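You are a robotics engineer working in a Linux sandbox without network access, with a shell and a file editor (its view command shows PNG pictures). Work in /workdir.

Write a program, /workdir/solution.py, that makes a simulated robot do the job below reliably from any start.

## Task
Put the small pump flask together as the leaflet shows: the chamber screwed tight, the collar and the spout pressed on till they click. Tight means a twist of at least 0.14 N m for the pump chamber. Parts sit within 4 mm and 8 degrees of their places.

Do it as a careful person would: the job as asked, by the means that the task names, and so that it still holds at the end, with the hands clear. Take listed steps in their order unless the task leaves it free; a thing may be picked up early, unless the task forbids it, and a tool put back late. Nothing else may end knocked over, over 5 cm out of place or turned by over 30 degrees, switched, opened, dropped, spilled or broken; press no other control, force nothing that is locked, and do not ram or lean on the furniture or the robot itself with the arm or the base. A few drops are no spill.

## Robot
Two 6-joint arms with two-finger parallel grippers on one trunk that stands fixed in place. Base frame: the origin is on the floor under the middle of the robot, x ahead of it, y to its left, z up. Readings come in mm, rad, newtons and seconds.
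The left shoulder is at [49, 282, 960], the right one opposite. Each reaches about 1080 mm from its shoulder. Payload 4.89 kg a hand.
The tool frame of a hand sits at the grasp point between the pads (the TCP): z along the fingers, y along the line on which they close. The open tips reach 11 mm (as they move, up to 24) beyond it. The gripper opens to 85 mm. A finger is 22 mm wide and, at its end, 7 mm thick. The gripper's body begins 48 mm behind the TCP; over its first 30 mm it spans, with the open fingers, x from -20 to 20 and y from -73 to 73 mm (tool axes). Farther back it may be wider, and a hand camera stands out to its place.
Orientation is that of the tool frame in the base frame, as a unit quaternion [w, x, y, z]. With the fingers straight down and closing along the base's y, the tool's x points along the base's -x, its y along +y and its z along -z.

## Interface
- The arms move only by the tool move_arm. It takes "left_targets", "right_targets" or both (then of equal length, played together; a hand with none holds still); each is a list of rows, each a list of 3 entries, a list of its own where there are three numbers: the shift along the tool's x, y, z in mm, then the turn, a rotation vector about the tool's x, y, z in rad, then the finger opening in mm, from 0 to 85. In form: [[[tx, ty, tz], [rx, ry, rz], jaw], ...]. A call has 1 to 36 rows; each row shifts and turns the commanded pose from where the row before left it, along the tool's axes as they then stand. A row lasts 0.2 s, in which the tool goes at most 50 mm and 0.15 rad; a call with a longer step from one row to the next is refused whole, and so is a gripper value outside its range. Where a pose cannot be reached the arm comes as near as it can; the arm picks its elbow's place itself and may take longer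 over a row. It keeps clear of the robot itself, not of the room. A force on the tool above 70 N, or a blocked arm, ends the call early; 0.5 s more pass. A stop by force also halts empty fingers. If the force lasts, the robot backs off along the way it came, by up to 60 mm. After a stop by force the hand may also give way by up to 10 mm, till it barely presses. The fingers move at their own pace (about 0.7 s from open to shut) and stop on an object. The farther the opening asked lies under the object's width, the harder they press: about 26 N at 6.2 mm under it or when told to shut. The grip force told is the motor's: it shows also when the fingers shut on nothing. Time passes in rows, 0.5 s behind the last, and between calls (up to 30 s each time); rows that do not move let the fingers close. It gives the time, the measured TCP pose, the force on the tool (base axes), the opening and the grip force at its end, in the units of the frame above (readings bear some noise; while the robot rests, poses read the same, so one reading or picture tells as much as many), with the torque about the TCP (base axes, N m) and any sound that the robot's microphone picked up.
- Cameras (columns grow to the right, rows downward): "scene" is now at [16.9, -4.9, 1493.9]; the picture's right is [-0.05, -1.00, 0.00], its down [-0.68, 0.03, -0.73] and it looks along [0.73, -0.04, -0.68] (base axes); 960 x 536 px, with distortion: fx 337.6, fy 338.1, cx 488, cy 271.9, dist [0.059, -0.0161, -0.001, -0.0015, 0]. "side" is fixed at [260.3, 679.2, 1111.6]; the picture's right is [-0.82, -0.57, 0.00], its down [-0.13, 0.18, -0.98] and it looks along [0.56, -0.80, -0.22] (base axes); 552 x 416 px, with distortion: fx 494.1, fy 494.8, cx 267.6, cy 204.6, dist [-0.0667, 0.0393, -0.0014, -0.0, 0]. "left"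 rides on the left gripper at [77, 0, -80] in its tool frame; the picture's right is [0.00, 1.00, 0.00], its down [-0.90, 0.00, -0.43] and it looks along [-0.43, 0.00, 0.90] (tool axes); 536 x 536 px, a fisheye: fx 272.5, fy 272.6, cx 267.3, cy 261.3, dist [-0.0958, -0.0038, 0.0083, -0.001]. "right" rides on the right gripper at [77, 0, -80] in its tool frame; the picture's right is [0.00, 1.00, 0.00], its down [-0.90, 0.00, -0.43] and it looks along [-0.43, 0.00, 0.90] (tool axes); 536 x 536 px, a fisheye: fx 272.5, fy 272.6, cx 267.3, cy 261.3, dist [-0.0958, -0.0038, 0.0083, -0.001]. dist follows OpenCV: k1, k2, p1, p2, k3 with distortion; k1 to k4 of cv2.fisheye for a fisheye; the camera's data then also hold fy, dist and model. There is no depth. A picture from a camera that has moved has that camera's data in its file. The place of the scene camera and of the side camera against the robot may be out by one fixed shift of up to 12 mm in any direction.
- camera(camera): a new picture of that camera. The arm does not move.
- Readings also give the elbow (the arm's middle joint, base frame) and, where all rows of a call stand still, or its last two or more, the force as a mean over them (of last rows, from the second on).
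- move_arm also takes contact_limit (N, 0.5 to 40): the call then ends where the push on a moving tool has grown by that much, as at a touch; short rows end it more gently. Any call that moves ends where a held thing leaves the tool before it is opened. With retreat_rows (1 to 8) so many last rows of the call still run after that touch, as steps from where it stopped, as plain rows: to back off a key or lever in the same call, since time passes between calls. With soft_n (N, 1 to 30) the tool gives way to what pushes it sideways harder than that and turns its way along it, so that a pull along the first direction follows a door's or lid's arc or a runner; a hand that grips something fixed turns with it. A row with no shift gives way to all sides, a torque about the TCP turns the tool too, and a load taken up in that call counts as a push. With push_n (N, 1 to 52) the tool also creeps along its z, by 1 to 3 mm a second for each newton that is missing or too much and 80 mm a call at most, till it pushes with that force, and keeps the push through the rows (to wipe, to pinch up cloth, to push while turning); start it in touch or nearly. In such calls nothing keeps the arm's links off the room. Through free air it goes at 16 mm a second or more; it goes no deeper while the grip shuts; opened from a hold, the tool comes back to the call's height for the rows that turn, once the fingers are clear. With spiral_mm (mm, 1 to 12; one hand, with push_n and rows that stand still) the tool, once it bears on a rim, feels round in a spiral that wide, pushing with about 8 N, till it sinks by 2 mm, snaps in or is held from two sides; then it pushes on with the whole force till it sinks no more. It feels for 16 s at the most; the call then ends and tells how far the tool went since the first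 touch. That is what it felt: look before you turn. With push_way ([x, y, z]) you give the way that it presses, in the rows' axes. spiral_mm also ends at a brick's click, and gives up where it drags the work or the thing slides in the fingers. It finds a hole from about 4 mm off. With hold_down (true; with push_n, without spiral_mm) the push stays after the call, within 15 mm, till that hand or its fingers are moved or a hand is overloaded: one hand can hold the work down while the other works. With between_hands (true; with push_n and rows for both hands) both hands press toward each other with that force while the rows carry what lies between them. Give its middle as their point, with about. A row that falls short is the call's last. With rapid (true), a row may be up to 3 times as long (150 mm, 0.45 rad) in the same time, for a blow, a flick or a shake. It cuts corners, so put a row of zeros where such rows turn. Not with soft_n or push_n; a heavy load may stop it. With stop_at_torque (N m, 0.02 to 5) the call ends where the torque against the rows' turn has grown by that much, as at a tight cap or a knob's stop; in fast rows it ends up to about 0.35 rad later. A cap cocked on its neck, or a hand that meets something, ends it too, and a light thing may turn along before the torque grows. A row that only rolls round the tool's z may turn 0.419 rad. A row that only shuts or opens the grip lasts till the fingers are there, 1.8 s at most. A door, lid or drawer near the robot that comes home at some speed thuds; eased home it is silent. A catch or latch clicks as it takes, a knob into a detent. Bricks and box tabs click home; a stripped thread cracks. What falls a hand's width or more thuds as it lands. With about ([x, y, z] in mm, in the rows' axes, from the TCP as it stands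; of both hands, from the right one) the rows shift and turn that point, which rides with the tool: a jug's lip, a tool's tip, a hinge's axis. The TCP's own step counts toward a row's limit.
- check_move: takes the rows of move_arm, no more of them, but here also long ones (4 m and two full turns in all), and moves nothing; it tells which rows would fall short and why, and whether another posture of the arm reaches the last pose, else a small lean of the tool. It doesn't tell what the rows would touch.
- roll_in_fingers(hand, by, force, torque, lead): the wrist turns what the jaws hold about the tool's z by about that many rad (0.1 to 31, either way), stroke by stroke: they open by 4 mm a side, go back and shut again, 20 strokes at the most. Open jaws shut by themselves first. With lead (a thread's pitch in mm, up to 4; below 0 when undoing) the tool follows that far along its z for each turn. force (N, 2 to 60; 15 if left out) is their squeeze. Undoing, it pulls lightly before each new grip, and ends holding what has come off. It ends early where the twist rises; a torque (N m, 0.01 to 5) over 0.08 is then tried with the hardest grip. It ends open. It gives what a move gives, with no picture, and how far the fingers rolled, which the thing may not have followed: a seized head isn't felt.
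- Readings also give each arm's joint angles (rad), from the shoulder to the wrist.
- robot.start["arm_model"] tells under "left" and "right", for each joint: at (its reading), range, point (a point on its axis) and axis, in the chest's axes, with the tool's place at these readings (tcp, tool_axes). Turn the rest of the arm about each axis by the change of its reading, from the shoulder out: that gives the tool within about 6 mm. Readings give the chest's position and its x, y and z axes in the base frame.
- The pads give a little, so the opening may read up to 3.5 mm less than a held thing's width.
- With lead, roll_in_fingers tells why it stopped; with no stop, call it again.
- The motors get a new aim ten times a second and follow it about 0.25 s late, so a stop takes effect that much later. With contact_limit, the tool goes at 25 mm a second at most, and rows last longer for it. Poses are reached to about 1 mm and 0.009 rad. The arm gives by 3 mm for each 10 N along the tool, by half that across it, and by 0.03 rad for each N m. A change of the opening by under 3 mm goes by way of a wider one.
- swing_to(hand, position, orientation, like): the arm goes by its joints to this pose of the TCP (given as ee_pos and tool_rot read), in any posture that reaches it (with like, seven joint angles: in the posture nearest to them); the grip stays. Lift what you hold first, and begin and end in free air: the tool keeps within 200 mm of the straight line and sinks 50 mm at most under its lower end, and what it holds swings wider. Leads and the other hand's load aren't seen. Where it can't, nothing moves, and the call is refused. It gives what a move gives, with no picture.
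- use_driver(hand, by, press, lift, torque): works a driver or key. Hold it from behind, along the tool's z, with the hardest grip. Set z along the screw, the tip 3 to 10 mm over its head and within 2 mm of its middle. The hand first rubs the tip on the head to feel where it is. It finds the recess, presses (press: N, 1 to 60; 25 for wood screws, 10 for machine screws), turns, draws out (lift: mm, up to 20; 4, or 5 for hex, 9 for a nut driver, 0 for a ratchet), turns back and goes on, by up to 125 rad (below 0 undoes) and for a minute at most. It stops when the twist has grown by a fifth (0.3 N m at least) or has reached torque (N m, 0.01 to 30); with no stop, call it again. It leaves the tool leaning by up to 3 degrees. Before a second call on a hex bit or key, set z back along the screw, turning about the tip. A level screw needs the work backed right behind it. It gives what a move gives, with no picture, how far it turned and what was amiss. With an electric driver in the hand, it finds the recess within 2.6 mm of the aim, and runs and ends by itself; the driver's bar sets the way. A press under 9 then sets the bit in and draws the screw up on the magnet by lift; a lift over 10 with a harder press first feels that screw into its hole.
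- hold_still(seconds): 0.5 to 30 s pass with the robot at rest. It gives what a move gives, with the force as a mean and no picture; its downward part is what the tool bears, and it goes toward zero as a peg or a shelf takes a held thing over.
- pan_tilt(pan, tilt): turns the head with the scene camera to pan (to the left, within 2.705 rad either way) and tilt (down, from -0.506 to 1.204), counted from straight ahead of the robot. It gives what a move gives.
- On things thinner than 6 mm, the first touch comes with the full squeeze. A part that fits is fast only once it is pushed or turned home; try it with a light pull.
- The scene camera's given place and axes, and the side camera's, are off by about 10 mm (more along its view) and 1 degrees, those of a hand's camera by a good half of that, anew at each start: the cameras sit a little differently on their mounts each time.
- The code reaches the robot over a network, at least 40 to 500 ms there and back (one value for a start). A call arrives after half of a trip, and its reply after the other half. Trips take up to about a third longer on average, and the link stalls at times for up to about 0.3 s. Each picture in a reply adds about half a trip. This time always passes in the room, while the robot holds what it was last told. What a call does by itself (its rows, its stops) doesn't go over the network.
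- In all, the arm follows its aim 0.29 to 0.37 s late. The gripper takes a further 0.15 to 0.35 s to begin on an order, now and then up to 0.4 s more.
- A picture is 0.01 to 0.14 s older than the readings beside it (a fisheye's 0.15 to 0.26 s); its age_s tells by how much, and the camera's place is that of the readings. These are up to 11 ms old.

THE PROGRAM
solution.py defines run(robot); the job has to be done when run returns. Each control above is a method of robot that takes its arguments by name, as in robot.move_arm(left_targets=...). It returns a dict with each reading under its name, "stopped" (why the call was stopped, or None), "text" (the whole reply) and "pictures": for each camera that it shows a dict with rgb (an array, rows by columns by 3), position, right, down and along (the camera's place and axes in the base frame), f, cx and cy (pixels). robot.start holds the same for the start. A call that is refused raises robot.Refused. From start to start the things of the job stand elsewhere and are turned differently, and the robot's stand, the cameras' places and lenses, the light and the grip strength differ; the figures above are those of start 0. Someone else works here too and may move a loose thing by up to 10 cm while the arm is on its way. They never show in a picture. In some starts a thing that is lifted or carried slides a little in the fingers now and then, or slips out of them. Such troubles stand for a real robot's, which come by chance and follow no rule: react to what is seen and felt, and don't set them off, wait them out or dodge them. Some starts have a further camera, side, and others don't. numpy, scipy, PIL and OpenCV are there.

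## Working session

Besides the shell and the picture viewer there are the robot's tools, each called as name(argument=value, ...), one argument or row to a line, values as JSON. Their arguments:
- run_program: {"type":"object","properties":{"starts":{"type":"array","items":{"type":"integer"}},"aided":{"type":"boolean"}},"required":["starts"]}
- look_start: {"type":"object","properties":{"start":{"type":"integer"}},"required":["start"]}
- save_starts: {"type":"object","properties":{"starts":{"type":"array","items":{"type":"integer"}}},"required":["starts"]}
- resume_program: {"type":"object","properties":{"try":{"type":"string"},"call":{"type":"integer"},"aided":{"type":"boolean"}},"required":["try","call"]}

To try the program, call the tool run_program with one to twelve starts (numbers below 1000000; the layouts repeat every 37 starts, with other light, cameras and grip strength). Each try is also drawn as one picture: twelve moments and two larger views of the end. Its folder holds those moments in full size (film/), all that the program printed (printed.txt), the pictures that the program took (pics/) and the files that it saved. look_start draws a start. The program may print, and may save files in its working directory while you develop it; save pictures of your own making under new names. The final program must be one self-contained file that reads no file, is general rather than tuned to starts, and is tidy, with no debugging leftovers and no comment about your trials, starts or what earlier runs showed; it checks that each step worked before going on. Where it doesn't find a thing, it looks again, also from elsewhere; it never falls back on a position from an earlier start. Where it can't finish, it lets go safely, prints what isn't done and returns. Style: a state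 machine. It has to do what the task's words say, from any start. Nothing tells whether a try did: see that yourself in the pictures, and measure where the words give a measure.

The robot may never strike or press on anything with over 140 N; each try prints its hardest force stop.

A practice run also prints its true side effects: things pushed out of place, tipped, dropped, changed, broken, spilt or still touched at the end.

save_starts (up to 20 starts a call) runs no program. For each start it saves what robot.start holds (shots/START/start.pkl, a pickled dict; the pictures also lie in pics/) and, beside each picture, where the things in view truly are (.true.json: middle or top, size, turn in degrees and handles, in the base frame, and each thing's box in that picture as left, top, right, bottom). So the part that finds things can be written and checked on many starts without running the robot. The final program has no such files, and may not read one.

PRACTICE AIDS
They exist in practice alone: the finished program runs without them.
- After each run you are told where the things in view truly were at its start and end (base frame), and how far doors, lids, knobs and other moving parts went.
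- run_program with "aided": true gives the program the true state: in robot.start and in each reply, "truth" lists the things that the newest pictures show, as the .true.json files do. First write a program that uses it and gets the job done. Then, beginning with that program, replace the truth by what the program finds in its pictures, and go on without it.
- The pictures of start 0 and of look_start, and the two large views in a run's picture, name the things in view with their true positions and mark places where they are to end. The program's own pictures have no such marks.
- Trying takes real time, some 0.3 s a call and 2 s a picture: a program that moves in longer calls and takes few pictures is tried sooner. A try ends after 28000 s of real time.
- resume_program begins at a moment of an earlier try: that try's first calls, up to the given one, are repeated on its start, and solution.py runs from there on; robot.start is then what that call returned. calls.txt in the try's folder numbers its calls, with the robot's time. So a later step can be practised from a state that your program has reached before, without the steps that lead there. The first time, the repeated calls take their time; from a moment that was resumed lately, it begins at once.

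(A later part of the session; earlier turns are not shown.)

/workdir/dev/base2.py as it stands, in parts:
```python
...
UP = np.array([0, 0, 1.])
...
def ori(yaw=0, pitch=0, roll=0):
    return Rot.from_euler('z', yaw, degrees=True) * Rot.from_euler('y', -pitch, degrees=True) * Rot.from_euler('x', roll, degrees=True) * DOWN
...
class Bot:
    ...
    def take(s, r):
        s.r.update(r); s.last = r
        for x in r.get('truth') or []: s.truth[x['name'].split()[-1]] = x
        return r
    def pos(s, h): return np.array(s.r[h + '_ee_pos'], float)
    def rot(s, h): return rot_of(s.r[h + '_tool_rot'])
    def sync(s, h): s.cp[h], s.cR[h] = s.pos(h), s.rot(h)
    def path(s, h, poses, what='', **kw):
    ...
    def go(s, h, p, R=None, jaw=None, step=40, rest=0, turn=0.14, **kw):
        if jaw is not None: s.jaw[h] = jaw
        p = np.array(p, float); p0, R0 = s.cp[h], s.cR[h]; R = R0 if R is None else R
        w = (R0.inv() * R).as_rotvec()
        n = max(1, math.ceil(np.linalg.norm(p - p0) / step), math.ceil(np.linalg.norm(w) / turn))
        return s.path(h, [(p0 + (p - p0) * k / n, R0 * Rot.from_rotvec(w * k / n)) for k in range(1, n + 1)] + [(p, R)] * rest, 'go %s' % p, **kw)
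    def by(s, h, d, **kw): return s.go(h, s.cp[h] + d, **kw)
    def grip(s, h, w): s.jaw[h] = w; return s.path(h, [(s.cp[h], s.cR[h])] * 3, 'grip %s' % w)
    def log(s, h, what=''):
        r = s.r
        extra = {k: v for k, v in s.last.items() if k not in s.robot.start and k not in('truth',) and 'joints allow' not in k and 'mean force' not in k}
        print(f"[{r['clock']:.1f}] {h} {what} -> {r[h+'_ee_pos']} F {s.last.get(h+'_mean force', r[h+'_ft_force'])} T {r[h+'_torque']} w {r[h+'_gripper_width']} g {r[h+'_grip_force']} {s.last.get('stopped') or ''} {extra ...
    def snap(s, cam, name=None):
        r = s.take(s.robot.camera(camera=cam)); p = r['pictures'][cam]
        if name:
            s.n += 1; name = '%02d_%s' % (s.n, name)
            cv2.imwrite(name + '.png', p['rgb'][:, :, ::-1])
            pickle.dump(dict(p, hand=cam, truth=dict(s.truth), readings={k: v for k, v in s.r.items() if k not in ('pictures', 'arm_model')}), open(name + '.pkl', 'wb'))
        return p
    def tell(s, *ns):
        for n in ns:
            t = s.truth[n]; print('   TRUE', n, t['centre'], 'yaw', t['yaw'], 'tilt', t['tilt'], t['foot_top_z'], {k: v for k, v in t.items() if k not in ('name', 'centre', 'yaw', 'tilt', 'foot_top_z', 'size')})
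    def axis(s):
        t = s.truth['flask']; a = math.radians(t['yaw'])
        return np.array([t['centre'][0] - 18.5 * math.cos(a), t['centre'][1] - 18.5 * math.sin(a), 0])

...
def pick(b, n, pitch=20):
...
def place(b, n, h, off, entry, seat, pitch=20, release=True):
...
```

View /workdir/v/a.png

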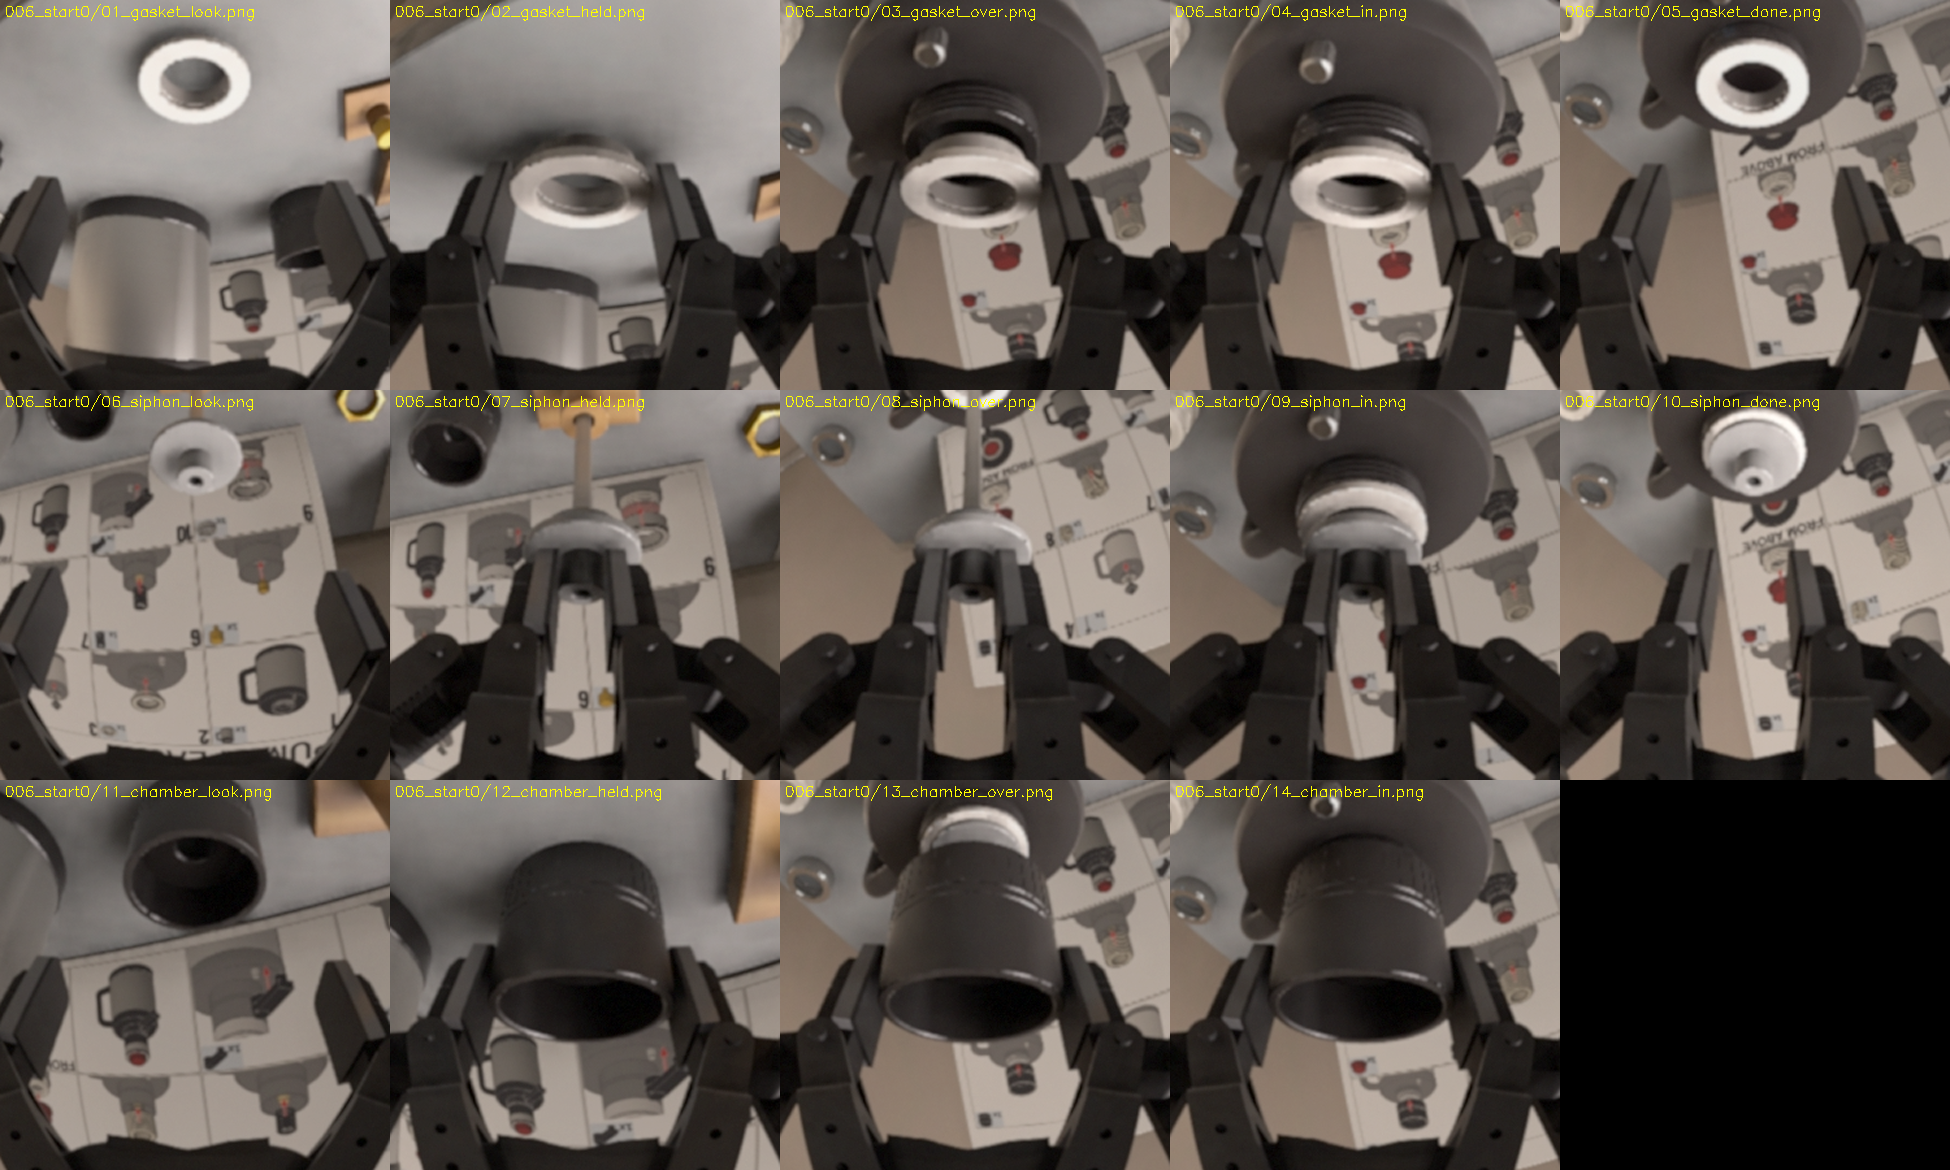

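```bash
cd /workdir; sed -i "s/if k not in s.robot.start and k not in('truth',) and/if k not in s.robot.start and k not in('truth',) and 'stopped' not in k and/; s/{s.last.get('stopped') or ''}/{(s.last.get('stopped') or '')[:75]}/" dev/base2.py
cat >> dev/base2.py <<'E'
def turn(b, h, C, deg, n, dz=0, **kw):
    p0, R0 = b.cp[h], b.cR[h]; poses = []
    for k in range(1, n + 1):
        Q = Rot.from_euler('z', deg * k / n, degrees=True)
        poses.append((C + Q.apply(p0 - C) + UP * dz * k / n, Q * R0))
    return b.path(h, poses, 'turn %s' % deg, **kw)
E
cat dev/base2.py > solution.py; cat >> solution.py <<'E'
def run(robot):
    b = Bot(robot); h = 'left'; b.snap(h)
    C = b.axis()
    b.grip(h, 68); b.snap(h); b.tell('chamber', 'flask')
    turn(b, h, C, 45, 7)
    for k in range(12):
        b.grip(h, 0)
        way = b.cR[h].inv().apply(-UP).tolist()
        turn(b, h, C, -90, 18, push_n=10, push_way=way, stop_at_torque=0.3)
        st = b.last['stopped']
        b.snap(h, 's'); b.tell('chamber', 'flask')
        b.take(robot.hold_still(seconds=0.5)); b.log(h)
        b.grip(h, 68); b.sync(h)
        if st: break
        turn(b, h, C, 90, 12)
    b.by(h, UP * 50); b.snap(h, 's'); b.tell('chamber', 'flask')
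E
```

```text
(no output)
```

resume_program(
  try="006_start0",
  call=63,
  aided=true,
)

```text
start 0: the program ran to its end; ended at 201 s after 47 calls; force stops 0; side effects: none; picture: runs/007_start0/film.png
truly, at the start (base frame, mm): small pump flask middle [844.0, -4.0, 817.0], turned -101.0 degrees; neck gasket middle [710.0, 123.0, 747.0], turned -116.0 degrees; short siphon middle [855.0, 241.0, 827.0], turned -97.0 degrees; air valve middle [774.0, 205.0, 756.0], turned -95.0 degrees; pump spring middle [679.0, -138.0, 757.0], turned -105.0 degrees; pump bellows middle [796.0, -146.0, 760.0], turned -105.0 degrees; red plunger middle [719.0, -222.0, 752.0], turned -112.0 degrees; pump chamber middle [866.0, 147.0, 764.0], turned -83.0 degrees; top collar middle [906.0, -231.0, 751.0], turned -118.0 degrees; flask spout middle [716.0, -47.0, 751.0], turned -168.0 degrees; wooden valve holder middle [774.0, 205.0, 748.0], turned -95.0 degrees; wooden siphon holder middle [855.0, 241.0, 770.0], turned -97.0 degrees; new seal middle [780.0, 440.0, 744.0], turned 180.0 degrees; black thumb nut middle [745.0, 530.0, 747.0], turned 180.0 degrees; brass ring nut middle [920.0, 380.0, 746.0], turned 180.0 degrees; flask leaflet middle [1026.0, 114.0, 883.0], turned -87.0 degrees
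truly, at the end (base frame, mm): small pump flask middle [839.0, -7.0, 817.0], turned -116.0 degrees; neck gasket middle [847.0, 9.0, 891.0], turned -134.0 degrees; short siphon middle [847.0, 9.0, 843.0], turned -122.0 degrees; air valve middle [774.0, 205.0, 756.0], turned -95.0 degrees; pump spring middle [679.0, -138.0, 757.0], turned -105.0 degrees; pump bellows middle [796.0, -146.0, 760.0], turned -105.0 degrees; red plunger middle [719.0, -222.0, 752.0], turned -112.0 degrees; pump chamber middle [847.0, 9.0, 910.0], turned 41.0 degrees; top collar middle [906.0, -231.0, 751.0], turned -118.0 degrees; flask spout middle [716.0, -47.0, 751.0], turned -168.0 degrees; flask leaflet middle [1026.0, 114.0, 883.0], turned -87.0 degrees; wooden valve holder middle [774.0, 205.0, 748.0], turned -95.0 degrees; wooden siphon holder middle [855.0, 241.0, 770.0], turned -97.0 degrees; brass ring nut middle [920.0, 380.0, 746.0], turned 180.0 degrees
0, 894.0] {}
[157.8] left  -> [845.2, 20.9, 918.5] F [-2.2, 3.6, 9.85] T [0.03, -0.12, 0.03] w 58.0 g 25.8  
[160.1] left grip 68 -> [845.1, 21.0, 918.5] F [0.0, 0.25, -0.01] T [-0.04, 0.01, 0.02] w 68.1 g 0.1  
[163.2] left turn 90 -> [840.6, 11.5, 912.8] F [-0.6, -0.3, 0.1] T [-0.03, 0.03, -0.01] w 68.1 g 0.1  
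[165.4] left grip 0 -> [840.4, 12.2, 912.9] F [-0.41, 0.84, 0.18] T [-0.01, -0.03, 0.02] w 57.8 g 25.0  
[169.8] left turn -90 -> [845.2, 21.1, 912.2] F [1.6, 2.8, 8.3] T [-0.01, -0.12, 0.05] w 57.6 g 25.6  
   TRUE chamber [847.0, 14.0, 911.0] yaw 179.0 tilt 0 [887.0, 936.0] {}
   TRUE flask [843.0, -4.0, 817.0] yaw -103.0 tilt 0 [740.0, 894.0] {}
[171.1] left  -> [845.3, 21.1, 912.2] F [-0.25, 2.55, 9.43] T [0.02, -0.1, 0.04] w 57.6 g 26.2  
[173.8] left grip 68 -> [845.3, 21.2, 912.2] F [-0.1, 0.09, -0.02] T [0.02, 0.0, -0.01] w 68.1 g 0.0  
[176.9] left turn 90 -> [839.9, 10.5, 906.7] F [-0.3, 0.6, -0.3] T [-0.02, 0.0, 0.01] w 68.1 g 0.0  
[178.7] left grip 0 -> [839.5, 10.5, 907.3] F [-0.19, 1.6, 0.29] T [0.06, 0.0, 0.02] w 58.0 g 26.0  
[183.1] left turn -90 -> [844.8, 20.8, 906.6] F [2.3, 5.8, 9.5] T [0.05, -0.15, 0.06] w 58.0 g 25.4  
   TRUE chamber [847.0, 13.0, 911.0] yaw 89.0 tilt 0 [886.0, 935.0] {}
   TRUE flask [843.0, -5.0, 817.0] yaw -103.0 tilt 0 [740.0, 895.0] {}
[184.4] left  -> [844.8, 20.8, 906.6] F [2.21, 5.61, 10.04] T [0.08, -0.12, 0.07] w 58.0 g 25.0  
[187.1] left grip 68 -> [844.9, 21.1, 906.5] F [0.19, 0.49, -0.12] T [-0.02, -0.04, -0.01] w 67.9 g 0.0  
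[190.3] left turn 90 -> [839.0, 9.9, 900.2] F [0.3, -0.3, 0.3] T [0.0, 0.0, -0.03] w 67.9 g 0.1  
[192.1] left grip 0 -> [838.7, 9.9, 902.7] F [-0.91, 1.81, 2.31] T [-0.01, -0.01, 0.03] w 57.9 g 25.8  
[196.2] left turn -90 -> [839.0, 14.4, 902.2] F [1.1, -0.2, 1.0] T [0.03, 0.05, -0.28] w 57.9 g 25.8 stopped in row 11 (left hand): the torque grew by the amount asked; the com 
   TRUE chamber [847.0, 9.0, 910.0] yaw 41.0 tilt 0 [885.0, 934.0] {}
   TRUE flask [839.0, -7.0, 817.0] yaw -116.0 tilt 0 [740.0, 894.0] {}
[197.6] left  -> [838.9, 14.3, 902.2] F [0.19, 0.02, 0.05] T [-0.03, 0.02, -0.14] w 57.9 g 25.4  
[199.3] left grip 68 -> [838.9, 14.3, 902.3] F [-0.17, -0.25, -0.05] T [0.01, -0.01, -0.01] w 68.1 g 0.2  
[200.5] left go [838.9  14.3 952.3] -> [837.7, 12.7, 951.6] F [0.2, -0.6, -0.7] T [0.03, 0.02, -0.02] w 68.1 g 0.0  
   TRUE chamber [847.0, 9.0, 910.0] yaw 41.0 tilt 0 [886.0, 935.0] {}
   TRUE flask [839.0, -7.0, 817.0] yaw -116.0 tilt 0 [740.0, 894.0] {}
```

```bash
cd /workdir; R=$(ls -d runs/* | tail -1); cat $R/printed.txt | cut -c1-420
```

```text
[106.8] left grip 68 -> [842.7, 16.4, 938.8] F [-0.12, -0.24, 0.06] T [0.01, -0.01, 0.01] w 68.0 g 0.1  
   TRUE chamber [848.0, 14.0, 915.0] yaw -91.0 tilt 0 [890.0, 939.0] {}
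   TRUE flask [844.0, -4.0, 817.0] yaw -101.0 tilt 0 [740.0, 894.0] {}
[109.2] left turn 45 -> [842.5, 11.9, 937.8] F [0.3, 0.4, -0.4] T [-0.01, 0.01, 0.0] w 68.0 g 0.1  
[112.0] left grip 0 -> [842.6, 11.8, 938.0] F [0.13, -1.34, 0.21] T [-0.02, -0.01, 0.02] w 58.2 g 25.2  
[116.4] left turn -90 -> [846.2, 19.3, 937.4] F [-0.6, -2.8, 9.0] T [-0.01, 0.13, 0.02] w 58.2 g 25.6  
   TRUE chamber [848.0, 14.0, 914.0] yaw 179.0 tilt 0 [889.0, 939.0] {}
   TRUE flask [844.0, -4.0, 817.0] yaw -101.0 tilt 0 [740.0, 894.0] {}
[117.8] left  -> [846.2, 19.4, 937.3] F [-1.11, -3.03, 8.72] T [-0.05, 0.13, 0.02] w 58.2 g 25.7  
[119.8] left grip 68 -> [846.2, 19.4, 937.4] F [0.03, -0.31, 0.14] T [-0.02, 0.01, 0.0] w 68.2 g 0.1  
[123.0] left turn 90 -> [842.2, 13.1, 930.7] F [1.0, 0.3, -0.7] T [0.01, -0.04, 0.0] w 68.2 g 0.0  
[125.4] left grip 0 -> [841.8, 12.9, 931.0] F [-0.46, -1.82, 0.12] T [-0.06, 0.01, -0.05] w 57.8 g 25.7  
[129.8] left turn -90 -> [845.3, 19.9, 930.3] F [-0.5, -2.9, 9.6] T [0.04, -0.08, 0.03] w 57.8 g 25.6  
   TRUE chamber [847.0, 15.0, 913.0] yaw 89.0 tilt 0 [889.0, 938.0] {}
   TRUE flask [843.0, -3.0, 817.0] yaw -103.0 tilt 0 [740.0, 894.0] {}
[131.1] left  -> [845.3, 19.9, 930.3] F [-1.71, -3.03, 9.49] T [0.02, -0.08, 0.0] w 57.8 g 25.7  
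[133.3] left grip 68 -> [845.3, 19.9, 930.4] F [-0.15, -0.16, 0.1] T [0.02, 0.01, -0.02] w 67.9 g 0.1  
[136.5] left turn 90 -> [841.1, 13.0, 924.7] F [0.1, -0.8, 0.2] T [-0.03, -0.01, 0.01] w 67.9 g 0.1  
[139.2] left grip 0 -> [841.1, 12.5, 924.9] F [0.28, -0.24, 1.53] T [0.01, 0.03, -0.01] w 58.0 g 25.3  
[143.6] left turn -90 -> [845.0, 20.4, 924.1] F [-0.9, 0.3, 9.8] T [0.0, -0.38, 0.02] w 58.0 g 25.8  
   TRUE chamber [847.0, 15.0, 913.0] yaw -1.0 tilt 0 [888.0, 937.0] {}
   TRUE flask [843.0, -3.0, 817.0] yaw -103.0 tilt 0 [740.0, 894.0] {}
[144.9] left  -> [845.0, 20.4, 924.1] F [-1.64, 0.57, 9.91] T [-0.02, -0.34, -0.01] w 58.0 g 25.7  
[147.1] left grip 68 -> [844.9, 20.5, 924.2] F [0.02, -0.25, 0.12] T [0.03, 0.01, 0.01] w 68.0 g 0.1  
[150.3] left turn 90 -> [841.2, 11.6, 918.6] F [-0.6, 0.0, -0.2] T [0.0, 0.02, 0.01] w 68.0 g 0.0  
[152.1] left grip 0 -> [840.6, 11.7, 919.6] F [-0.41, 1.69, 1.27] T [0.03, 0.04, -0.02] w 58.0 g 25.2  
[156.5] left turn -90 -> [845.2, 20.9, 918.5] F [-2.5, 3.8, 9.3] T [0.04, -0.12, 0.0] w 58.0 g 25.6  
   TRUE chamber [847.0, 14.0, 912.0] yaw -91.0 tilt 0 [887.0, 936.0] {}
   TRUE flask [843.0, -4.0, 817.0] yaw -103.0 tilt 0 [740.0, 894.0] {}
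[157.8] left  -> [845.2, 20.9, 918.5] F [-2.2, 3.6, 9.85] T [0.03, -0.12, 0.03] w 58.0 g 25.8  
[160.1] left grip 68 -> [845.1, 21.0, 918.5] F [0.0, 0.25, -0.01] T [-0.04, 0.01, 0.02] w 68.1 g 0.1  
[163.2] left turn 90 -> [840.6, 11.5, 912.8] F [-0.6, -0.3, 0.1] T [-0.03, 0.03, -0.01] w 68.1 g 0.1  
[165.4] left grip 0 -> [840.4, 12.2, 912.9] F [-0.41, 0.84, 0.18] T [-0.01, -0.03, 0.02] w 57.8 g 25.0  
[169.8] left turn -90 -> [845.2, 21.1, 912.2] F [1.6, 2.8, 8.3] T [-0.01, -0.12, 0.05] w 57.6 g 25.6  
   TRUE chamber [847.0, 14.0, 911.0] yaw 179.0 tilt 0 [887.0, 936.0] {}
   TRUE flask [843.0, -4.0, 817.0] yaw -103.0 tilt 0 [740.0, 894.0] {}
[171.1] left  -> [845.3, 21.1, 912.2] F [-0.25, 2.55, 9.43] T [0.02, -0.1, 0.04] w 57.6 g 26.2  
[173.8] left grip 68 -> [845.3, 21.2, 912.2] F [-0.1, 0.09, -0.02] T [0.02, 0.0, -0.01] w 68.1 g 0.0  
[176.9] left turn 90 -> [839.9, 10.5, 906.7] F [-0.3, 0.6, -0.3] T [-0.02, 0.0, 0.01] w 68.1 g 0.0  
[178.7] left grip 0 -> [839.5, 10.5, 907.3] F [-0.19, 1.6, 0.29] T [0.06, 0.0, 0.02] w 58.0 g 26.0  
[183.1] left turn -90 -> [844.8, 20.8, 906.6] F [2.3, 5.8, 9.5] T [0.05, -0.15, 0.06] w 58.0 g 25.4  
   TRUE chamber [847.0, 13.0, 911.0] yaw 89.0 tilt 0 [886.0, 935.0] {}
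   TRUE flask [843.0, -5.0, 817.0] yaw -103.0 tilt 0 [740.0, 895.0] {}
[184.4] left  -> [844.8, 20.8, 906.6] F [2.21, 5.61, 10.04] T [0.08, -0.12, 0.07] w 58.0 g 25.0  
[187.1] left grip 68 -> [844.9, 21.1, 906.5] F [0.19, 0.49, -0.12] T [-0.02, -0.04, -0.01] w 67.9 g 0.0  
[190.3] left turn 90 -> [839.0, 9.9, 900.2] F [0.3, -0.3, 0.3] T [0.0, 0.0, -0.03] w 67.9 g 0.1  
[192.1] left grip 0 -> [838.7, 9.9, 902.7] F [-0.91, 1.81, 2.31] T [-0.01, -0.01, 0.03] w 57.9 g 25.8  
[196.2] left turn -90 -> [839.0, 14.4, 902.2] F [1.1, -0.2, 1.0] T [0.03, 0.05, -0.28] w 57.9 g 25.8 stopped in row 11 (left hand): the torque grew by the amount asked; the com 
   TRUE chamber [847.0, 9.0, 910.0] yaw 41.0 tilt 0 [885.0, 934.0] {}
   TRUE flask [839.0, -7.0, 817.0] yaw -116.0 tilt 0 [740.0, 894.0] {}
[197.6] left  -> [838.9, 14.3, 902.2] F [0.19, 0.02, 0.05] T [-0.03, 0.02, -0.14] w 57.9 g 25.4  
[199.3] left grip 68 -> [838.9, 14.3, 902.3] F [-0.17, -0.25, -0.05] T [0.01, -0.01, -0.01] w 68.1 g 0.2  
[200.5] left go [838.9  14.3 952.3] -> [837.7, 12.7, 951.6] F [0.2, -0.6, -0.7] T [0.03, 0.02, -0.02] w 68.1 g 0.0  
   TRUE chamber [847.0, 9.0, 910.0] yaw 41.0 tilt 0 [886.0, 935.0] {}
   TRUE flask [839.0, -7.0, 817.0] yaw -116.0 tilt 0 [740.0, 894.0] {}
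```

```bash
cd /workdir; cat >> dev/base2.py <<'E'
def give(R, F):
    return R.apply(R.inv().apply(F) * [0.15, 0.15, 0.3])
def twist(b, h, C):
    F = np.array(b.last.get(h + '_mean force', b.r[h + '_ft_force']))
    return b.r[h + '_torque'][2] + np.cross((b.pos(h) - C) / 1000, F)[2]
def yaw_of(R):
    y = R.apply([0, 1, 0]); return math.degrees(math.atan2(-y[0], y[1]))
E
cat dev/base2.py > solution.py; cat >> solution.py <<'E'
def run(robot):
    b = Bot(robot); h = 'left'; b.snap(h)
    C = b.axis()
    b.grip(h, 68)
    turn(b, h, C, 45, 7)
    for k in range(6):
        b.grip(h, 0)
        d = give(b.cR[h], -UP * 6); b.by(h, d)
        turn(b, h, C, -90, 12, dz=-0.75)
        print('   twist', twist(b, h, C))
        b.by(h, -give(b.cR[h], -UP * 6), jaw=68); b.grip(h, 68)
        turn(b, h, C, 90, 12)
    b.snap(h); b.tell('chamber', 'flask')
    b.grip(h, 0); b.by(h, give(b.cR[h], -UP * 30), step=2, rest=2)
    for k in range(22):
        turn(b, h, C, -3, 1, dz=-0.025)
        T = []
        for j in range(3):
            b.take(robot.hold_still(seconds=0.5)); T.append(twist(b, h, C))
        b.snap(h)
        print('   STEP', yaw_of(b.cR[h]), 'hand', round(yaw_of(b.rot(h)), 1), 'twist', np.round(T, 2), b.last.get(h + '_mean force'), 'chamber', b.truth['chamber']['yaw'], 'flask', b.truth['flask']['yaw'])
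    for k in range(10):
        turn(b, h, C, 1.5, 1)
        T = []
        for j in range(3):
            b.take(robot.hold_still(seconds=0.5)); T.append(twist(b, h, C))
        b.snap(h)
        print('   STEP', yaw_of(b.cR[h]), 'hand', round(yaw_of(b.rot(h)), 1), 'twist', np.round(T, 2), b.last.get(h + '_mean force'), 'chamber', b.truth['chamber']['yaw'], 'flask', b.truth['flask']['yaw'])
E
```

```text
(no output)
```

resume_program(
  try="006_start0",
  call=63,
  aided=true,
)

```text
start 0: the program ran to its end; ended at 336 s after 202 calls; force stops 0; side effects: pf chamber is still touched; picture: runs/008_start0/film.png
truly, at the start (base frame, mm): small pump flask middle [844.0, -4.0, 817.0], turned -101.0 degrees; neck gasket middle [710.0, 123.0, 747.0], turned -116.0 degrees; short siphon middle [855.0, 241.0, 827.0], turned -97.0 degrees; air valve middle [774.0, 205.0, 756.0], turned -95.0 degrees; pump spring middle [679.0, -138.0, 757.0], turned -105.0 degrees; pump bellows middle [796.0, -146.0, 760.0], turned -105.0 degrees; red plunger middle [719.0, -222.0, 752.0], turned -112.0 degrees; pump chamber middle [866.0, 147.0, 764.0], turned -83.0 degrees; top collar middle [906.0, -231.0, 751.0], turned -118.0 degrees; flask spout middle [716.0, -47.0, 751.0], turned -168.0 degrees; wooden valve holder middle [774.0, 205.0, 748.0], turned -95.0 degrees; wooden siphon holder middle [855.0, 241.0, 770.0], turned -97.0 degrees; new seal middle [780.0, 440.0, 744.0], turned 180.0 degrees; black thumb nut middle [745.0, 530.0, 747.0], turned 180.0 degrees; brass ring nut middle [920.0, 380.0, 746.0], turned 180.0 degrees; flask leaflet middle [1026.0, 114.0, 883.0], turned -87.0 degrees
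truly, at the end (base frame, mm): small pump flask middle [846.0, -2.0, 817.0], turned -104.0 degrees; air valve middle [774.0, 205.0, 756.0], turned -95.0 degrees; pump spring middle [679.0, -138.0, 757.0], turned -105.0 degrees; pump bellows middle [796.0, -146.0, 760.0], turned -105.0 degrees; red plunger middle [719.0, -222.0, 752.0], turned -112.0 degrees; pump chamber middle [850.0, 16.0, 910.0], turned 34.0 degrees; top collar middle [906.0, -231.0, 751.0], turned -118.0 degrees; flask spout middle [716.0, -47.0, 751.0], turned -168.0 degrees; flask leaflet middle [1026.0, 114.0, 883.0], turned -87.0 degrees; wooden valve holder middle [774.0, 205.0, 748.0], turned -95.0 degrees; wooden siphon holder middle [855.0, 241.0, 770.0], turned -97.0 degrees; brass ring nut middle [920.0, 380.0, 746.0], turned 180.0 degrees
58.1 g 25.6  
   STEP -42.20607090500753 hand -42.2 twist [0.05 0.02 0.05] None chamber 26.0 flask -104.0
[282.8] left turn -3 -> [847.8, 17.8, 933.2] F [1.8, -1.9, 10.2] T [-0.18, -0.02, 0.0] w 58.1 g 25.7  
   STEP -45.206070905007536 hand -45.3 twist [-0.05 -0.01 -0.01] None chamber 23.0 flask -104.0
[287.3] left turn -3 -> [847.8, 17.8, 933.1] F [0.8, 0.4, 10.6] T [-0.16, -0.01, 0.0] w 58.1 g 26.2  
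   STEP -48.206070905007536 hand -48.2 twist [0.03 0.01 0.04] None chamber 20.0 flask -104.0
[292.0] left turn 1.5 -> [847.9, 17.8, 933.1] F [-2.4, -1.3, 9.4] T [-0.21, 0.01, -0.05] w 58.1 g 26.0  
   STEP -46.706070905007536 hand -46.8 twist [-0.03 -0.04 -0.04] None chamber 21.0 flask -104.0
[296.5] left turn 1.5 -> [847.8, 17.7, 933.1] F [-1.4, -0.6, 11.5] T [-0.15, 0.21, -0.06] w 58.1 g 25.5  
   STEP -45.206070905007536 hand -45.4 twist [-0.02 -0.02 -0.04] None chamber 23.0 flask -104.0
[301.0] left turn 1.5 -> [847.9, 17.7, 933.1] F [-2.1, -0.9, 10.3] T [0.05, -0.05, 0.0] w 58.1 g 25.8  
   STEP -43.70607090500754 hand -44.0 twist [-0.05 -0.02 -0.04] None chamber 24.0 flask -104.0
[305.5] left turn 1.5 -> [847.7, 17.7, 933.1] F [1.7, -1.7, 10.9] T [-0.2, 0.2, -0.03] w 58.1 g 26.2  
   STEP -42.20607090500753 hand -42.5 twist [-0.   -0.07 -0.07] None chamber 25.0 flask -104.0
[310.0] left turn 1.5 -> [847.7, 17.6, 933.1] F [-2.2, 0.2, 12.3] T [-0.19, 0.04, -0.05] w 58.1 g 25.7  
   STEP -40.706070905007536 hand -41.1 twist [-0.06 -0.04 -0.02] None chamber 27.0 flask -104.0
[314.5] left turn 1.5 -> [847.9, 17.6, 933.1] F [-3.5, 0.4, 12.4] T [0.04, -0.01, -0.06] w 58.1 g 25.9  
   STEP -39.20607090500754 hand -39.7 twist [-0.08 -0.   -0.04] None chamber 28.0 flask -104.0
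[319.0] left turn 1.5 -> [847.8, 17.5, 933.1] F [1.1, -0.4, 11.8] T [0.08, -0.01, -0.05] w 58.1 g 26.0  
   STEP -37.70607090500753 hand -38.0 twist [-0.05 -0.02 -0.01] None chamber 30.0 flask -104.0
[323.5] left turn 1.5 -> [847.7, 17.4, 933.1] F [1.2, 0.3, 11.8] T [-0.18, 0.03, -0.07] w 58.1 g 25.3  
   STEP -36.206070905007536 hand -36.5 twist [-0.05  0.04  0.02] None chamber 31.0 flask -104.0
[328.1] left turn 1.5 -> [847.6, 17.4, 933.1] F [2.0, 0.3, 12.3] T [0.05, -0.02, -0.04] w 58.1 g 26.1  
   STEP -34.70607090500753 hand -35.0 twist [-0.04 -0.02 -0.  ] None chamber 33.0 flask -104.0
[332.6] left turn 1.5 -> [847.6, 17.3, 933.2] F [2.5, -0.6, 11.5] T [-0.13, 0.02, -0.04] w 58.1 g 25.5  
   STEP -33.20607090500752 hand -33.5 twist [-0.01 -0.   -0.04] None chamber 34.0 flask -104.0
```

```bash
cd /workdir; R=$(ls -d runs/* | tail -1); grep -v "turn -3\|turn 1.5\|grip" $R/printed.txt | cut -c1-220; grep -i "sound\|crack\|click" $R/printed.txt
```

```text
[108.8] left turn 45 -> [842.1, 12.2, 937.8] F [0.4, -0.9, -1.0] T [0.0, 0.03, -0.03] w 67.9 g 0.0  
[111.6] left go [842.81  12.28 937.01] -> [842.4, 12.2, 938.1] F [-1.8, -2.9, 3.9] T [-0.04, 0.09, -0.01] w 57.9 g 25.5  
[114.8] left turn -90 -> [845.8, 19.9, 937.6] F [-0.7, 1.3, 3.0] T [0.0, 0.02, 0.01] w 57.9 g 25.2  
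   twist 0.01176897163554674
[116.4] left go [845.56  19.16 937.95] -> [845.8, 18.8, 937.4] F [0.1, -0.2, -0.4] T [0.0, 0.02, 0.01] w 68.1 g 0.1  
[121.0] left turn 90 -> [842.9, 13.1, 938.1] F [0.6, 1.0, 0.4] T [-0.03, 0.01, -0.04] w 68.1 g 0.0  
[124.7] left go [842.81  12.28 936.26] -> [843.1, 12.4, 938.1] F [0.4, 0.2, 3.8] T [0.02, 0.09, 0.0] w 57.8 g 26.0  
[127.8] left turn -90 -> [845.8, 18.8, 937.2] F [-0.9, -0.2, 1.9] T [0.03, -0.02, 0.04] w 57.8 g 25.8  
   twist 0.04452190067848963
[129.5] left go [845.56  19.16 937.2 ] -> [846.3, 19.9, 937.4] F [0.7, 0.3, 0.6] T [-0.03, -0.01, 0.01] w 68.2 g 0.0  
[134.1] left turn 90 -> [842.9, 13.1, 936.4] F [-0.1, 0.6, -0.6] T [0.04, -0.02, 0.02] w 68.2 g 0.0  
[137.5] left go [842.81  12.28 935.51] -> [843.3, 12.7, 937.7] F [1.2, -2.4, 4.2] T [0.04, 0.03, -0.01] w 57.7 g 25.8  
[140.7] left turn -90 -> [846.5, 19.1, 937.0] F [-2.7, -2.4, 2.8] T [0.01, 0.07, -0.02] w 57.7 g 25.8  
   twist -0.0041903584184921315
[142.4] left go [845.56  19.16 936.45] -> [846.6, 19.6, 936.6] F [-0.7, -0.3, 0.2] T [0.01, 0.02, 0.0] w 67.8 g 0.0  
[146.9] left turn 90 -> [844.0, 12.9, 936.6] F [0.2, -0.4, -0.6] T [-0.04, -0.01, -0.02] w 67.8 g 0.0  
[149.8] left go [842.81  12.28 934.76] -> [843.8, 13.2, 936.9] F [-0.3, 1.0, 3.5] T [-0.05, 0.05, -0.06] w 58.0 g 26.0  
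[153.2] left turn -90 -> [846.6, 18.7, 936.4] F [-2.7, -1.5, 5.3] T [-0.16, 0.11, 0.02] w 58.0 g 25.8  
   twist 0.03365267180848833
[154.8] left go [845.56  19.16 935.7 ] -> [847.8, 20.4, 935.3] F [0.1, 0.6, -0.5] T [-0.04, 0.01, 0.02] w 68.1 g 0.1  
[159.4] left turn 90 -> [844.9, 13.4, 935.9] F [0.2, 0.8, 0.1] T [0.0, -0.01, 0.0] w 68.1 g 0.0  
[162.9] left go [842.81  12.28 934.01] -> [844.8, 13.6, 936.1] F [-0.3, -0.2, 3.9] T [0.02, 0.0, 0.0] w 58.2 g 26.1  
[166.1] left turn -90 -> [847.3, 19.4, 935.7] F [-2.6, -4.2, 4.9] T [-0.16, 0.3, 0.06] w 58.2 g 26.5  
   twist 0.07458959141692524
[167.8] left go [845.56  19.16 934.95] -> [848.4, 21.4, 934.8] F [0.1, -0.2, 0.3] T [-0.01, -0.03, -0.02] w 67.8 g 0.2  
[172.4] left turn 90 -> [844.7, 13.6, 935.2] F [-0.6, 1.2, 0.7] T [0.03, -0.01, 0.04] w 67.8 g 0.0  
[176.1] left go [842.81  12.28 933.26] -> [844.8, 13.8, 935.4] F [-2.3, 0.8, 3.4] T [0.03, 0.07, 0.0] w 58.0 g 25.9  
[179.4] left turn -90 -> [847.0, 18.7, 934.9] F [-3.0, -2.6, 3.7] T [-0.14, 0.11, -0.01] w 58.0 g 25.8  
   twist 0.004997603996266553
[181.1] left go [845.56  19.16 934.2 ] -> [847.7, 19.7, 934.9] F [1.0, -0.7, 0.2] T [0.02, -0.01, 0.02] w 68.0 g 0.1  
[185.6] left turn 90 -> [845.1, 13.6, 933.6] F [0.9, 0.6, 0.1] T [0.01, 0.0, 0.05] w 68.0 g 0.1  
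   TRUE chamber [848.0, 15.0, 910.0] yaw 86.0 tilt 0 [886.0, 935.0] {}
   TRUE flask [844.0, -3.0, 817.0] yaw -103.0 tilt 0 [740.0, 894.0] {}
[190.4] left go [843.91  12.65 925.74] -> [845.7, 13.9, 933.9] F [-6.35, 0.49, 12.29] T [0.06, 0.21, 0.03] w 58.1 g 25.8  
   STEP 14.793929094992476 hand 14.9 twist [0.01 0.03 0.03] None chamber 83.0 flask -103.0
   STEP 11.793929094992475 hand 11.8 twist [-0.03  0.01 -0.02] None chamber 80.0 flask -103.0
   STEP 8.793929094992476 hand 8.8 twist [0.04 0.02 0.  ] None chamber 77.0 flask -103.0
   STEP 5.793929094992477 hand 5.8 twist [-0.04  0.   -0.01] None chamber 74.0 flask -103.0
   STEP 2.7939290949924778 hand 2.6 twist [0.   0.02 0.05] None chamber 71.0 flask -103.0
   STEP -0.2060709050075231 hand 0.0 twist [-0.01  0.   -0.02] None chamber 68.0 flask -103.0
   STEP -3.2060709050075227 hand -3.4 twist [-0.02  0.03 -0.01] None chamber 65.0 flask -104.0
   STEP -6.2060709050075245 hand -6.4 twist [0.02 0.02 0.01] None chamber 62.0 flask -104.0
   STEP -9.206070905007525 hand -9.2 twist [ 0.01 -0.01  0.01] None chamber 59.0 flask -104.0
   STEP -12.206070905007524 hand -12.4 twist [0.03 0.02 0.04] None chamber 56.0 flask -104.0
   STEP -15.206070905007529 hand -15.4 twist [ 0.04  0.03 -0.  ] None chamber 53.0 flask -104.0
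   STEP -18.20607090500753 hand -17.9 twist [0.03 0.02 0.03] None chamber 50.0 flask -104.0
   STEP -21.20607090500753 hand -21.0 twist [0.01 0.01 0.03] None chamber 47.0 flask -104.0
   STEP -24.206070905007536 hand -24.1 twist [0.05 0.03 0.02] None chamber 44.0 flask -104.0
   STEP -27.206070905007532 hand -27.3 twist [0.02 0.05 0.06] None chamber 41.0 flask -104.0
   STEP -30.206070905007532 hand -30.0 twist [0.02 0.05 0.06] None chamber 38.0 flask -104.0
   STEP -33.20607090500753 hand -33.1 twist [0.05 0.06 0.05] None chamber 35.0 flask -104.0
   STEP -36.206070905007536 hand -36.2 twist [0.07 0.01 0.04] None chamber 32.0 flask -104.0
   STEP -39.20607090500754 hand -39.6 twist [0.03 0.04 0.06] None chamber 29.0 flask -104.0
   STEP -42.20607090500753 hand -42.2 twist [0.05 0.02 0.05] None chamber 26.0 flask -104.0
   STEP -45.206070905007536 hand -45.3 twist [-0.05 -0.01 -0.01] None chamber 23.0 flask -104.0
   STEP -48.206070905007536 hand -48.2 twist [0.03 0.01 0.04] None chamber 20.0 flask -104.0
   STEP -46.706070905007536 hand -46.8 twist [-0.03 -0.04 -0.04] None chamber 21.0 flask -104.0
   STEP -45.206070905007536 hand -45.4 twist [-0.02 -0.02 -0.04] None chamber 23.0 flask -104.0
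   STEP -43.70607090500754 hand -44.0 twist [-0.05 -0.02 -0.04] None chamber 24.0 flask -104.0
   STEP -42.20607090500753 hand -42.5 twist [-0.   -0.07 -0.07] None chamber 25.0 flask -104.0
   STEP -40.706070905007536 hand -41.1 twist [-0.06 -0.04 -0.02] None chamber 27.0 flask -104.0
   STEP -39.20607090500754 hand -39.7 twist [-0.08 -0.   -0.04] None chamber 28.0 flask -104.0
   STEP -37.70607090500753 hand -38.0 twist [-0.05 -0.02 -0.01] None chamber 30.0 flask -104.0
   STEP -36.206070905007536 hand -36.5 twist [-0.05  0.04  0.02] None chamber 31.0 flask -104.0
   STEP -34.70607090500753 hand -35.0 twist [-0.04 -0.02 -0.  ] None chamber 33.0 flask -104.0
   STEP -33.20607090500752 hand -33.5 twist [-0.01 -0.   -0.04] None chamber 34.0 flask -104.0
```

```bash
cd /workdir; tail -2 runs/008_start0/calls.txt; grep -n "185\.\|186\." runs/008_start0/calls.txt; cat dev/base2.py > solution.py; cat >> solution.py <<'E'
def run(robot):
    b = Bot(robot); h = 'left'; b.snap(h)
    C = b.axis()
    b.log2 = b.log; b.log = lambda *a: None
    for s in range(6):
        b.grip(h, 0); b.by(h, -UP * 12, step=2, rest=2)
        for k in range(9):
            turn(b, h, C, -10, 2, dz=-0.083)
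            b.take(robot.hold_still(seconds=0.5)); T = twist(b, h, C)
            if T > 0.08 or k % 4 == 0:
                b.snap(h)
                print('   STEP hand', round(yaw_of(b.rot(h)), 1), 'z', b.pos(h)[2], 'twist', np.round(T, 2), b.r[h + '_mean force'], 'chamber', b.truth['chamber']['yaw'], b.truth['chamber']['foot_top_z'], 'flask', b.truth['flask']['yaw'], [k for k in b.last if 'sound' in k])
        b.by(h, UP * 12, step=2); b.grip(h, 68)
        if T > 0.2: break
        turn(b, h, C, 90, 12)
E
```

```text
264 336.0 s hold_still
265 336.1 s camera
102:102 185.6 s move_arm
103:103 185.7 s camera
```

resume_program(
  try="008_start0",
  call=103,
  aided=true,
)

```text
start 0: the program ran to its end; ended at 355 s after 136 calls; force stops 0; side effects: none; picture: runs/009_start0/film.png
truly, at the start (base frame, mm): small pump flask middle [844.0, -4.0, 817.0], turned -101.0 degrees; neck gasket middle [710.0, 123.0, 747.0], turned -116.0 degrees; short siphon middle [855.0, 241.0, 827.0], turned -97.0 degrees; air valve middle [774.0, 205.0, 756.0], turned -95.0 degrees; pump spring middle [679.0, -138.0, 757.0], turned -105.0 degrees; pump bellows middle [796.0, -146.0, 760.0], turned -105.0 degrees; red plunger middle [719.0, -222.0, 752.0], turned -112.0 degrees; pump chamber middle [866.0, 147.0, 764.0], turned -83.0 degrees; top collar middle [906.0, -231.0, 751.0], turned -118.0 degrees; flask spout middle [716.0, -47.0, 751.0], turned -168.0 degrees; wooden valve holder middle [774.0, 205.0, 748.0], turned -95.0 degrees; wooden siphon holder middle [855.0, 241.0, 770.0], turned -97.0 degrees; new seal middle [780.0, 440.0, 744.0], turned 180.0 degrees; black thumb nut middle [745.0, 530.0, 747.0], turned 180.0 degrees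; brass ring nut middle [920.0, 380.0, 746.0], turned 180.0 degrees; flask leaflet middle [1026.0, 114.0, 883.0], turned -87.0 degrees
truly, at the end (base frame, mm): small pump flask middle [835.0, 10.0, 817.0], turned -161.0 degrees; air valve middle [774.0, 205.0, 756.0], turned -95.0 degrees; pump spring middle [679.0, -138.0, 757.0], turned -105.0 degrees; pump bellows middle [796.0, -146.0, 760.0], turned -105.0 degrees; red plunger middle [719.0, -222.0, 752.0], turned -112.0 degrees; pump chamber middle [852.0, 16.0, 907.0], turned 29.0 degrees; top collar middle [906.0, -231.0, 751.0], turned -118.0 degrees; flask spout middle [716.0, -47.0, 751.0], turned -168.0 degrees; flask leaflet middle [1026.0, 114.0, 883.0], turned -87.0 degrees; wooden valve holder middle [774.0, 205.0, 748.0], turned -95.0 degrees; wooden siphon holder middle [855.0, 241.0, 770.0], turned -97.0 degrees; brass ring nut middle [920.0, 380.0, 746.0], turned 180.0 degrees
   STEP hand 7.8 z 931.8 twist 0.06 [-1.49, -1.46, 16.35] chamber 80.0 [886.0, 935.0] flask -107.0 []
   STEP hand -32.3 z 931.2 twist 0.0 [-1.07, -1.98, 15.4] chamber 40.0 [885.0, 934.0] flask -107.0 []
   STEP hand -72.2 z 930.7 twist 0.03 [-1.25, -2.12, 15.25] chamber 0.0 [885.0, 934.0] flask -107.0 []
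   STEP hand 8.0 z 933.2 twist 0.01 [-1.83, 1.57, 17.66] chamber -8.0 [885.0, 934.0] flask -107.0 []
   STEP hand -32.2 z 932.6 twist 0.0 [-0.89, 1.81, 16.08] chamber -48.0 [885.0, 934.0] flask -107.0 []
   STEP hand -72.3 z 932.2 twist -0.01 [-4.07, -0.99, 15.95] chamber -88.0 [884.0, 933.0] flask -107.0 []
   STEP hand 8.1 z 933.8 twist 0.03 [-3.17, 3.91, 17.78] chamber -95.0 [884.0, 933.0] flask -107.0 []
   STEP hand -32.2 z 933.2 twist -0.0 [-1.94, 1.74, 15.83] chamber -135.0 [884.0, 933.0] flask -107.0 []
   STEP hand -72.4 z 933.0 twist 0.01 [-5.41, -0.61, 14.73] chamber -175.0 [884.0, 933.0] flask -107.0 []
   STEP hand 8.2 z 935.5 twist 0.03 [-4.54, 6.51, 19.78] chamber 176.0 [884.0, 933.0] flask -107.0 []
   STEP hand -32.2 z 935.1 twist -0.0 [-4.54, 6.02, 18.37] chamber 136.0 [883.0, 933.0] flask -108.0 []
   STEP hand -72.0 z 934.3 twist 0.11 [-2.69, 3.2, 19.38] chamber 96.0 [883.0, 932.0] flask -108.0 []
   STEP hand 8.3 z 935.8 twist 0.21 [0.52, 4.82, 18.29] chamber 87.0 [883.0, 932.0] flask -111.0 []
   STEP hand -1.2 z 935.1 twist 0.5 [-0.13, 3.3, 16.65] chamber 79.0 [883.0, 932.0] flask -111.0 []
   STEP hand -11.2 z 931.3 twist 0.41 [0.92, -2.43, 11.89] chamber 74.0 [883.0, 932.0] flask -116.0 []
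   STEP hand -21.3 z 929.8 twist 0.45 [-1.1, -0.02, 10.72] chamber 68.0 [883.0, 932.0] flask -122.0 []
   STEP hand -31.6 z 927.4 twist 0.28 [-0.95, 1.27, 7.65] chamber 68.0 [883.0, 932.0] flask -122.0 []
   STEP hand -41.6 z 927.5 twist 0.42 [-1.24, -0.65, 5.6] chamber 59.0 [883.0, 932.0] flask -131.0 []
   STEP hand -51.8 z 927.5 twist 0.21 [0.63, -2.45, 5.03] chamber 49.0 [883.0, 932.0] flask -141.0 []
   STEP hand -61.5 z 927.4 twist 0.35 [-0.9, -0.06, 6.27] chamber 39.0 [883.0, 932.0] flask -151.0 []
   STEP hand -71.6 z 927.2 twist 0.36 [0.9, -0.48, 7.64] chamber 29.0 [883.0, 932.0] flask -161.0 []
```

```bash
cd /workdir; cat >> dev/base2.py <<'E'
def screw(b, h):
    C = b.axis()
    b.grip(h, 66); turn(b, h, C, 55, 7)
    for s in range(12):
        b.grip(h, 50); b.by(h, -UP * 4, step=4)
        turn(b, h, C, -110, 14 if s < 6 else 22, dz=-0.92, stop_at_torque=0.2)
        if b.last['stopped']:
            for k in range(6):
                turn(b, h, C, -4, 1); b.take(b.robot.hold_still(seconds=0.5)); T = twist(b, h, C); print('   twist', T)
                if T > 0.3: break
            b.grip(h, 68); break
        b.jaw[h] = 66; b.by(h, UP * 4, rest=2)
        turn(b, h, C, 110, 14)
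    b.by(h, UP * 50, rest=1); b.snap(h, 'chamber_done'); b.tell('chamber', 'flask')
E
cat dev/base2.py > solution.py; cat >> solution.py <<'E'
def run(robot):
    b = Bot(robot); h = 'left'; b.snap(h)
    screw(b, h)
    h, off = pick(b, 'valve'); place(b, 'valve', h, off, 916, 907)
    b.go(h, [600, 350, 1050], ori(0, 20))
    h, off = pick(b, 'spring'); place(b, 'spring', h, off, 932, 905)
    h, off = pick(b, 'bellows'); place(b, 'bellows', h, off, 942, 905)
    h, off = pick(b, 'plunger'); place(b, 'plunger', h, off, 948, 935)
    h, off = pick(b, 'collar'); place(b, 'collar', h, off, 970, 925, release=False)
E
```

```text
(no output)
```

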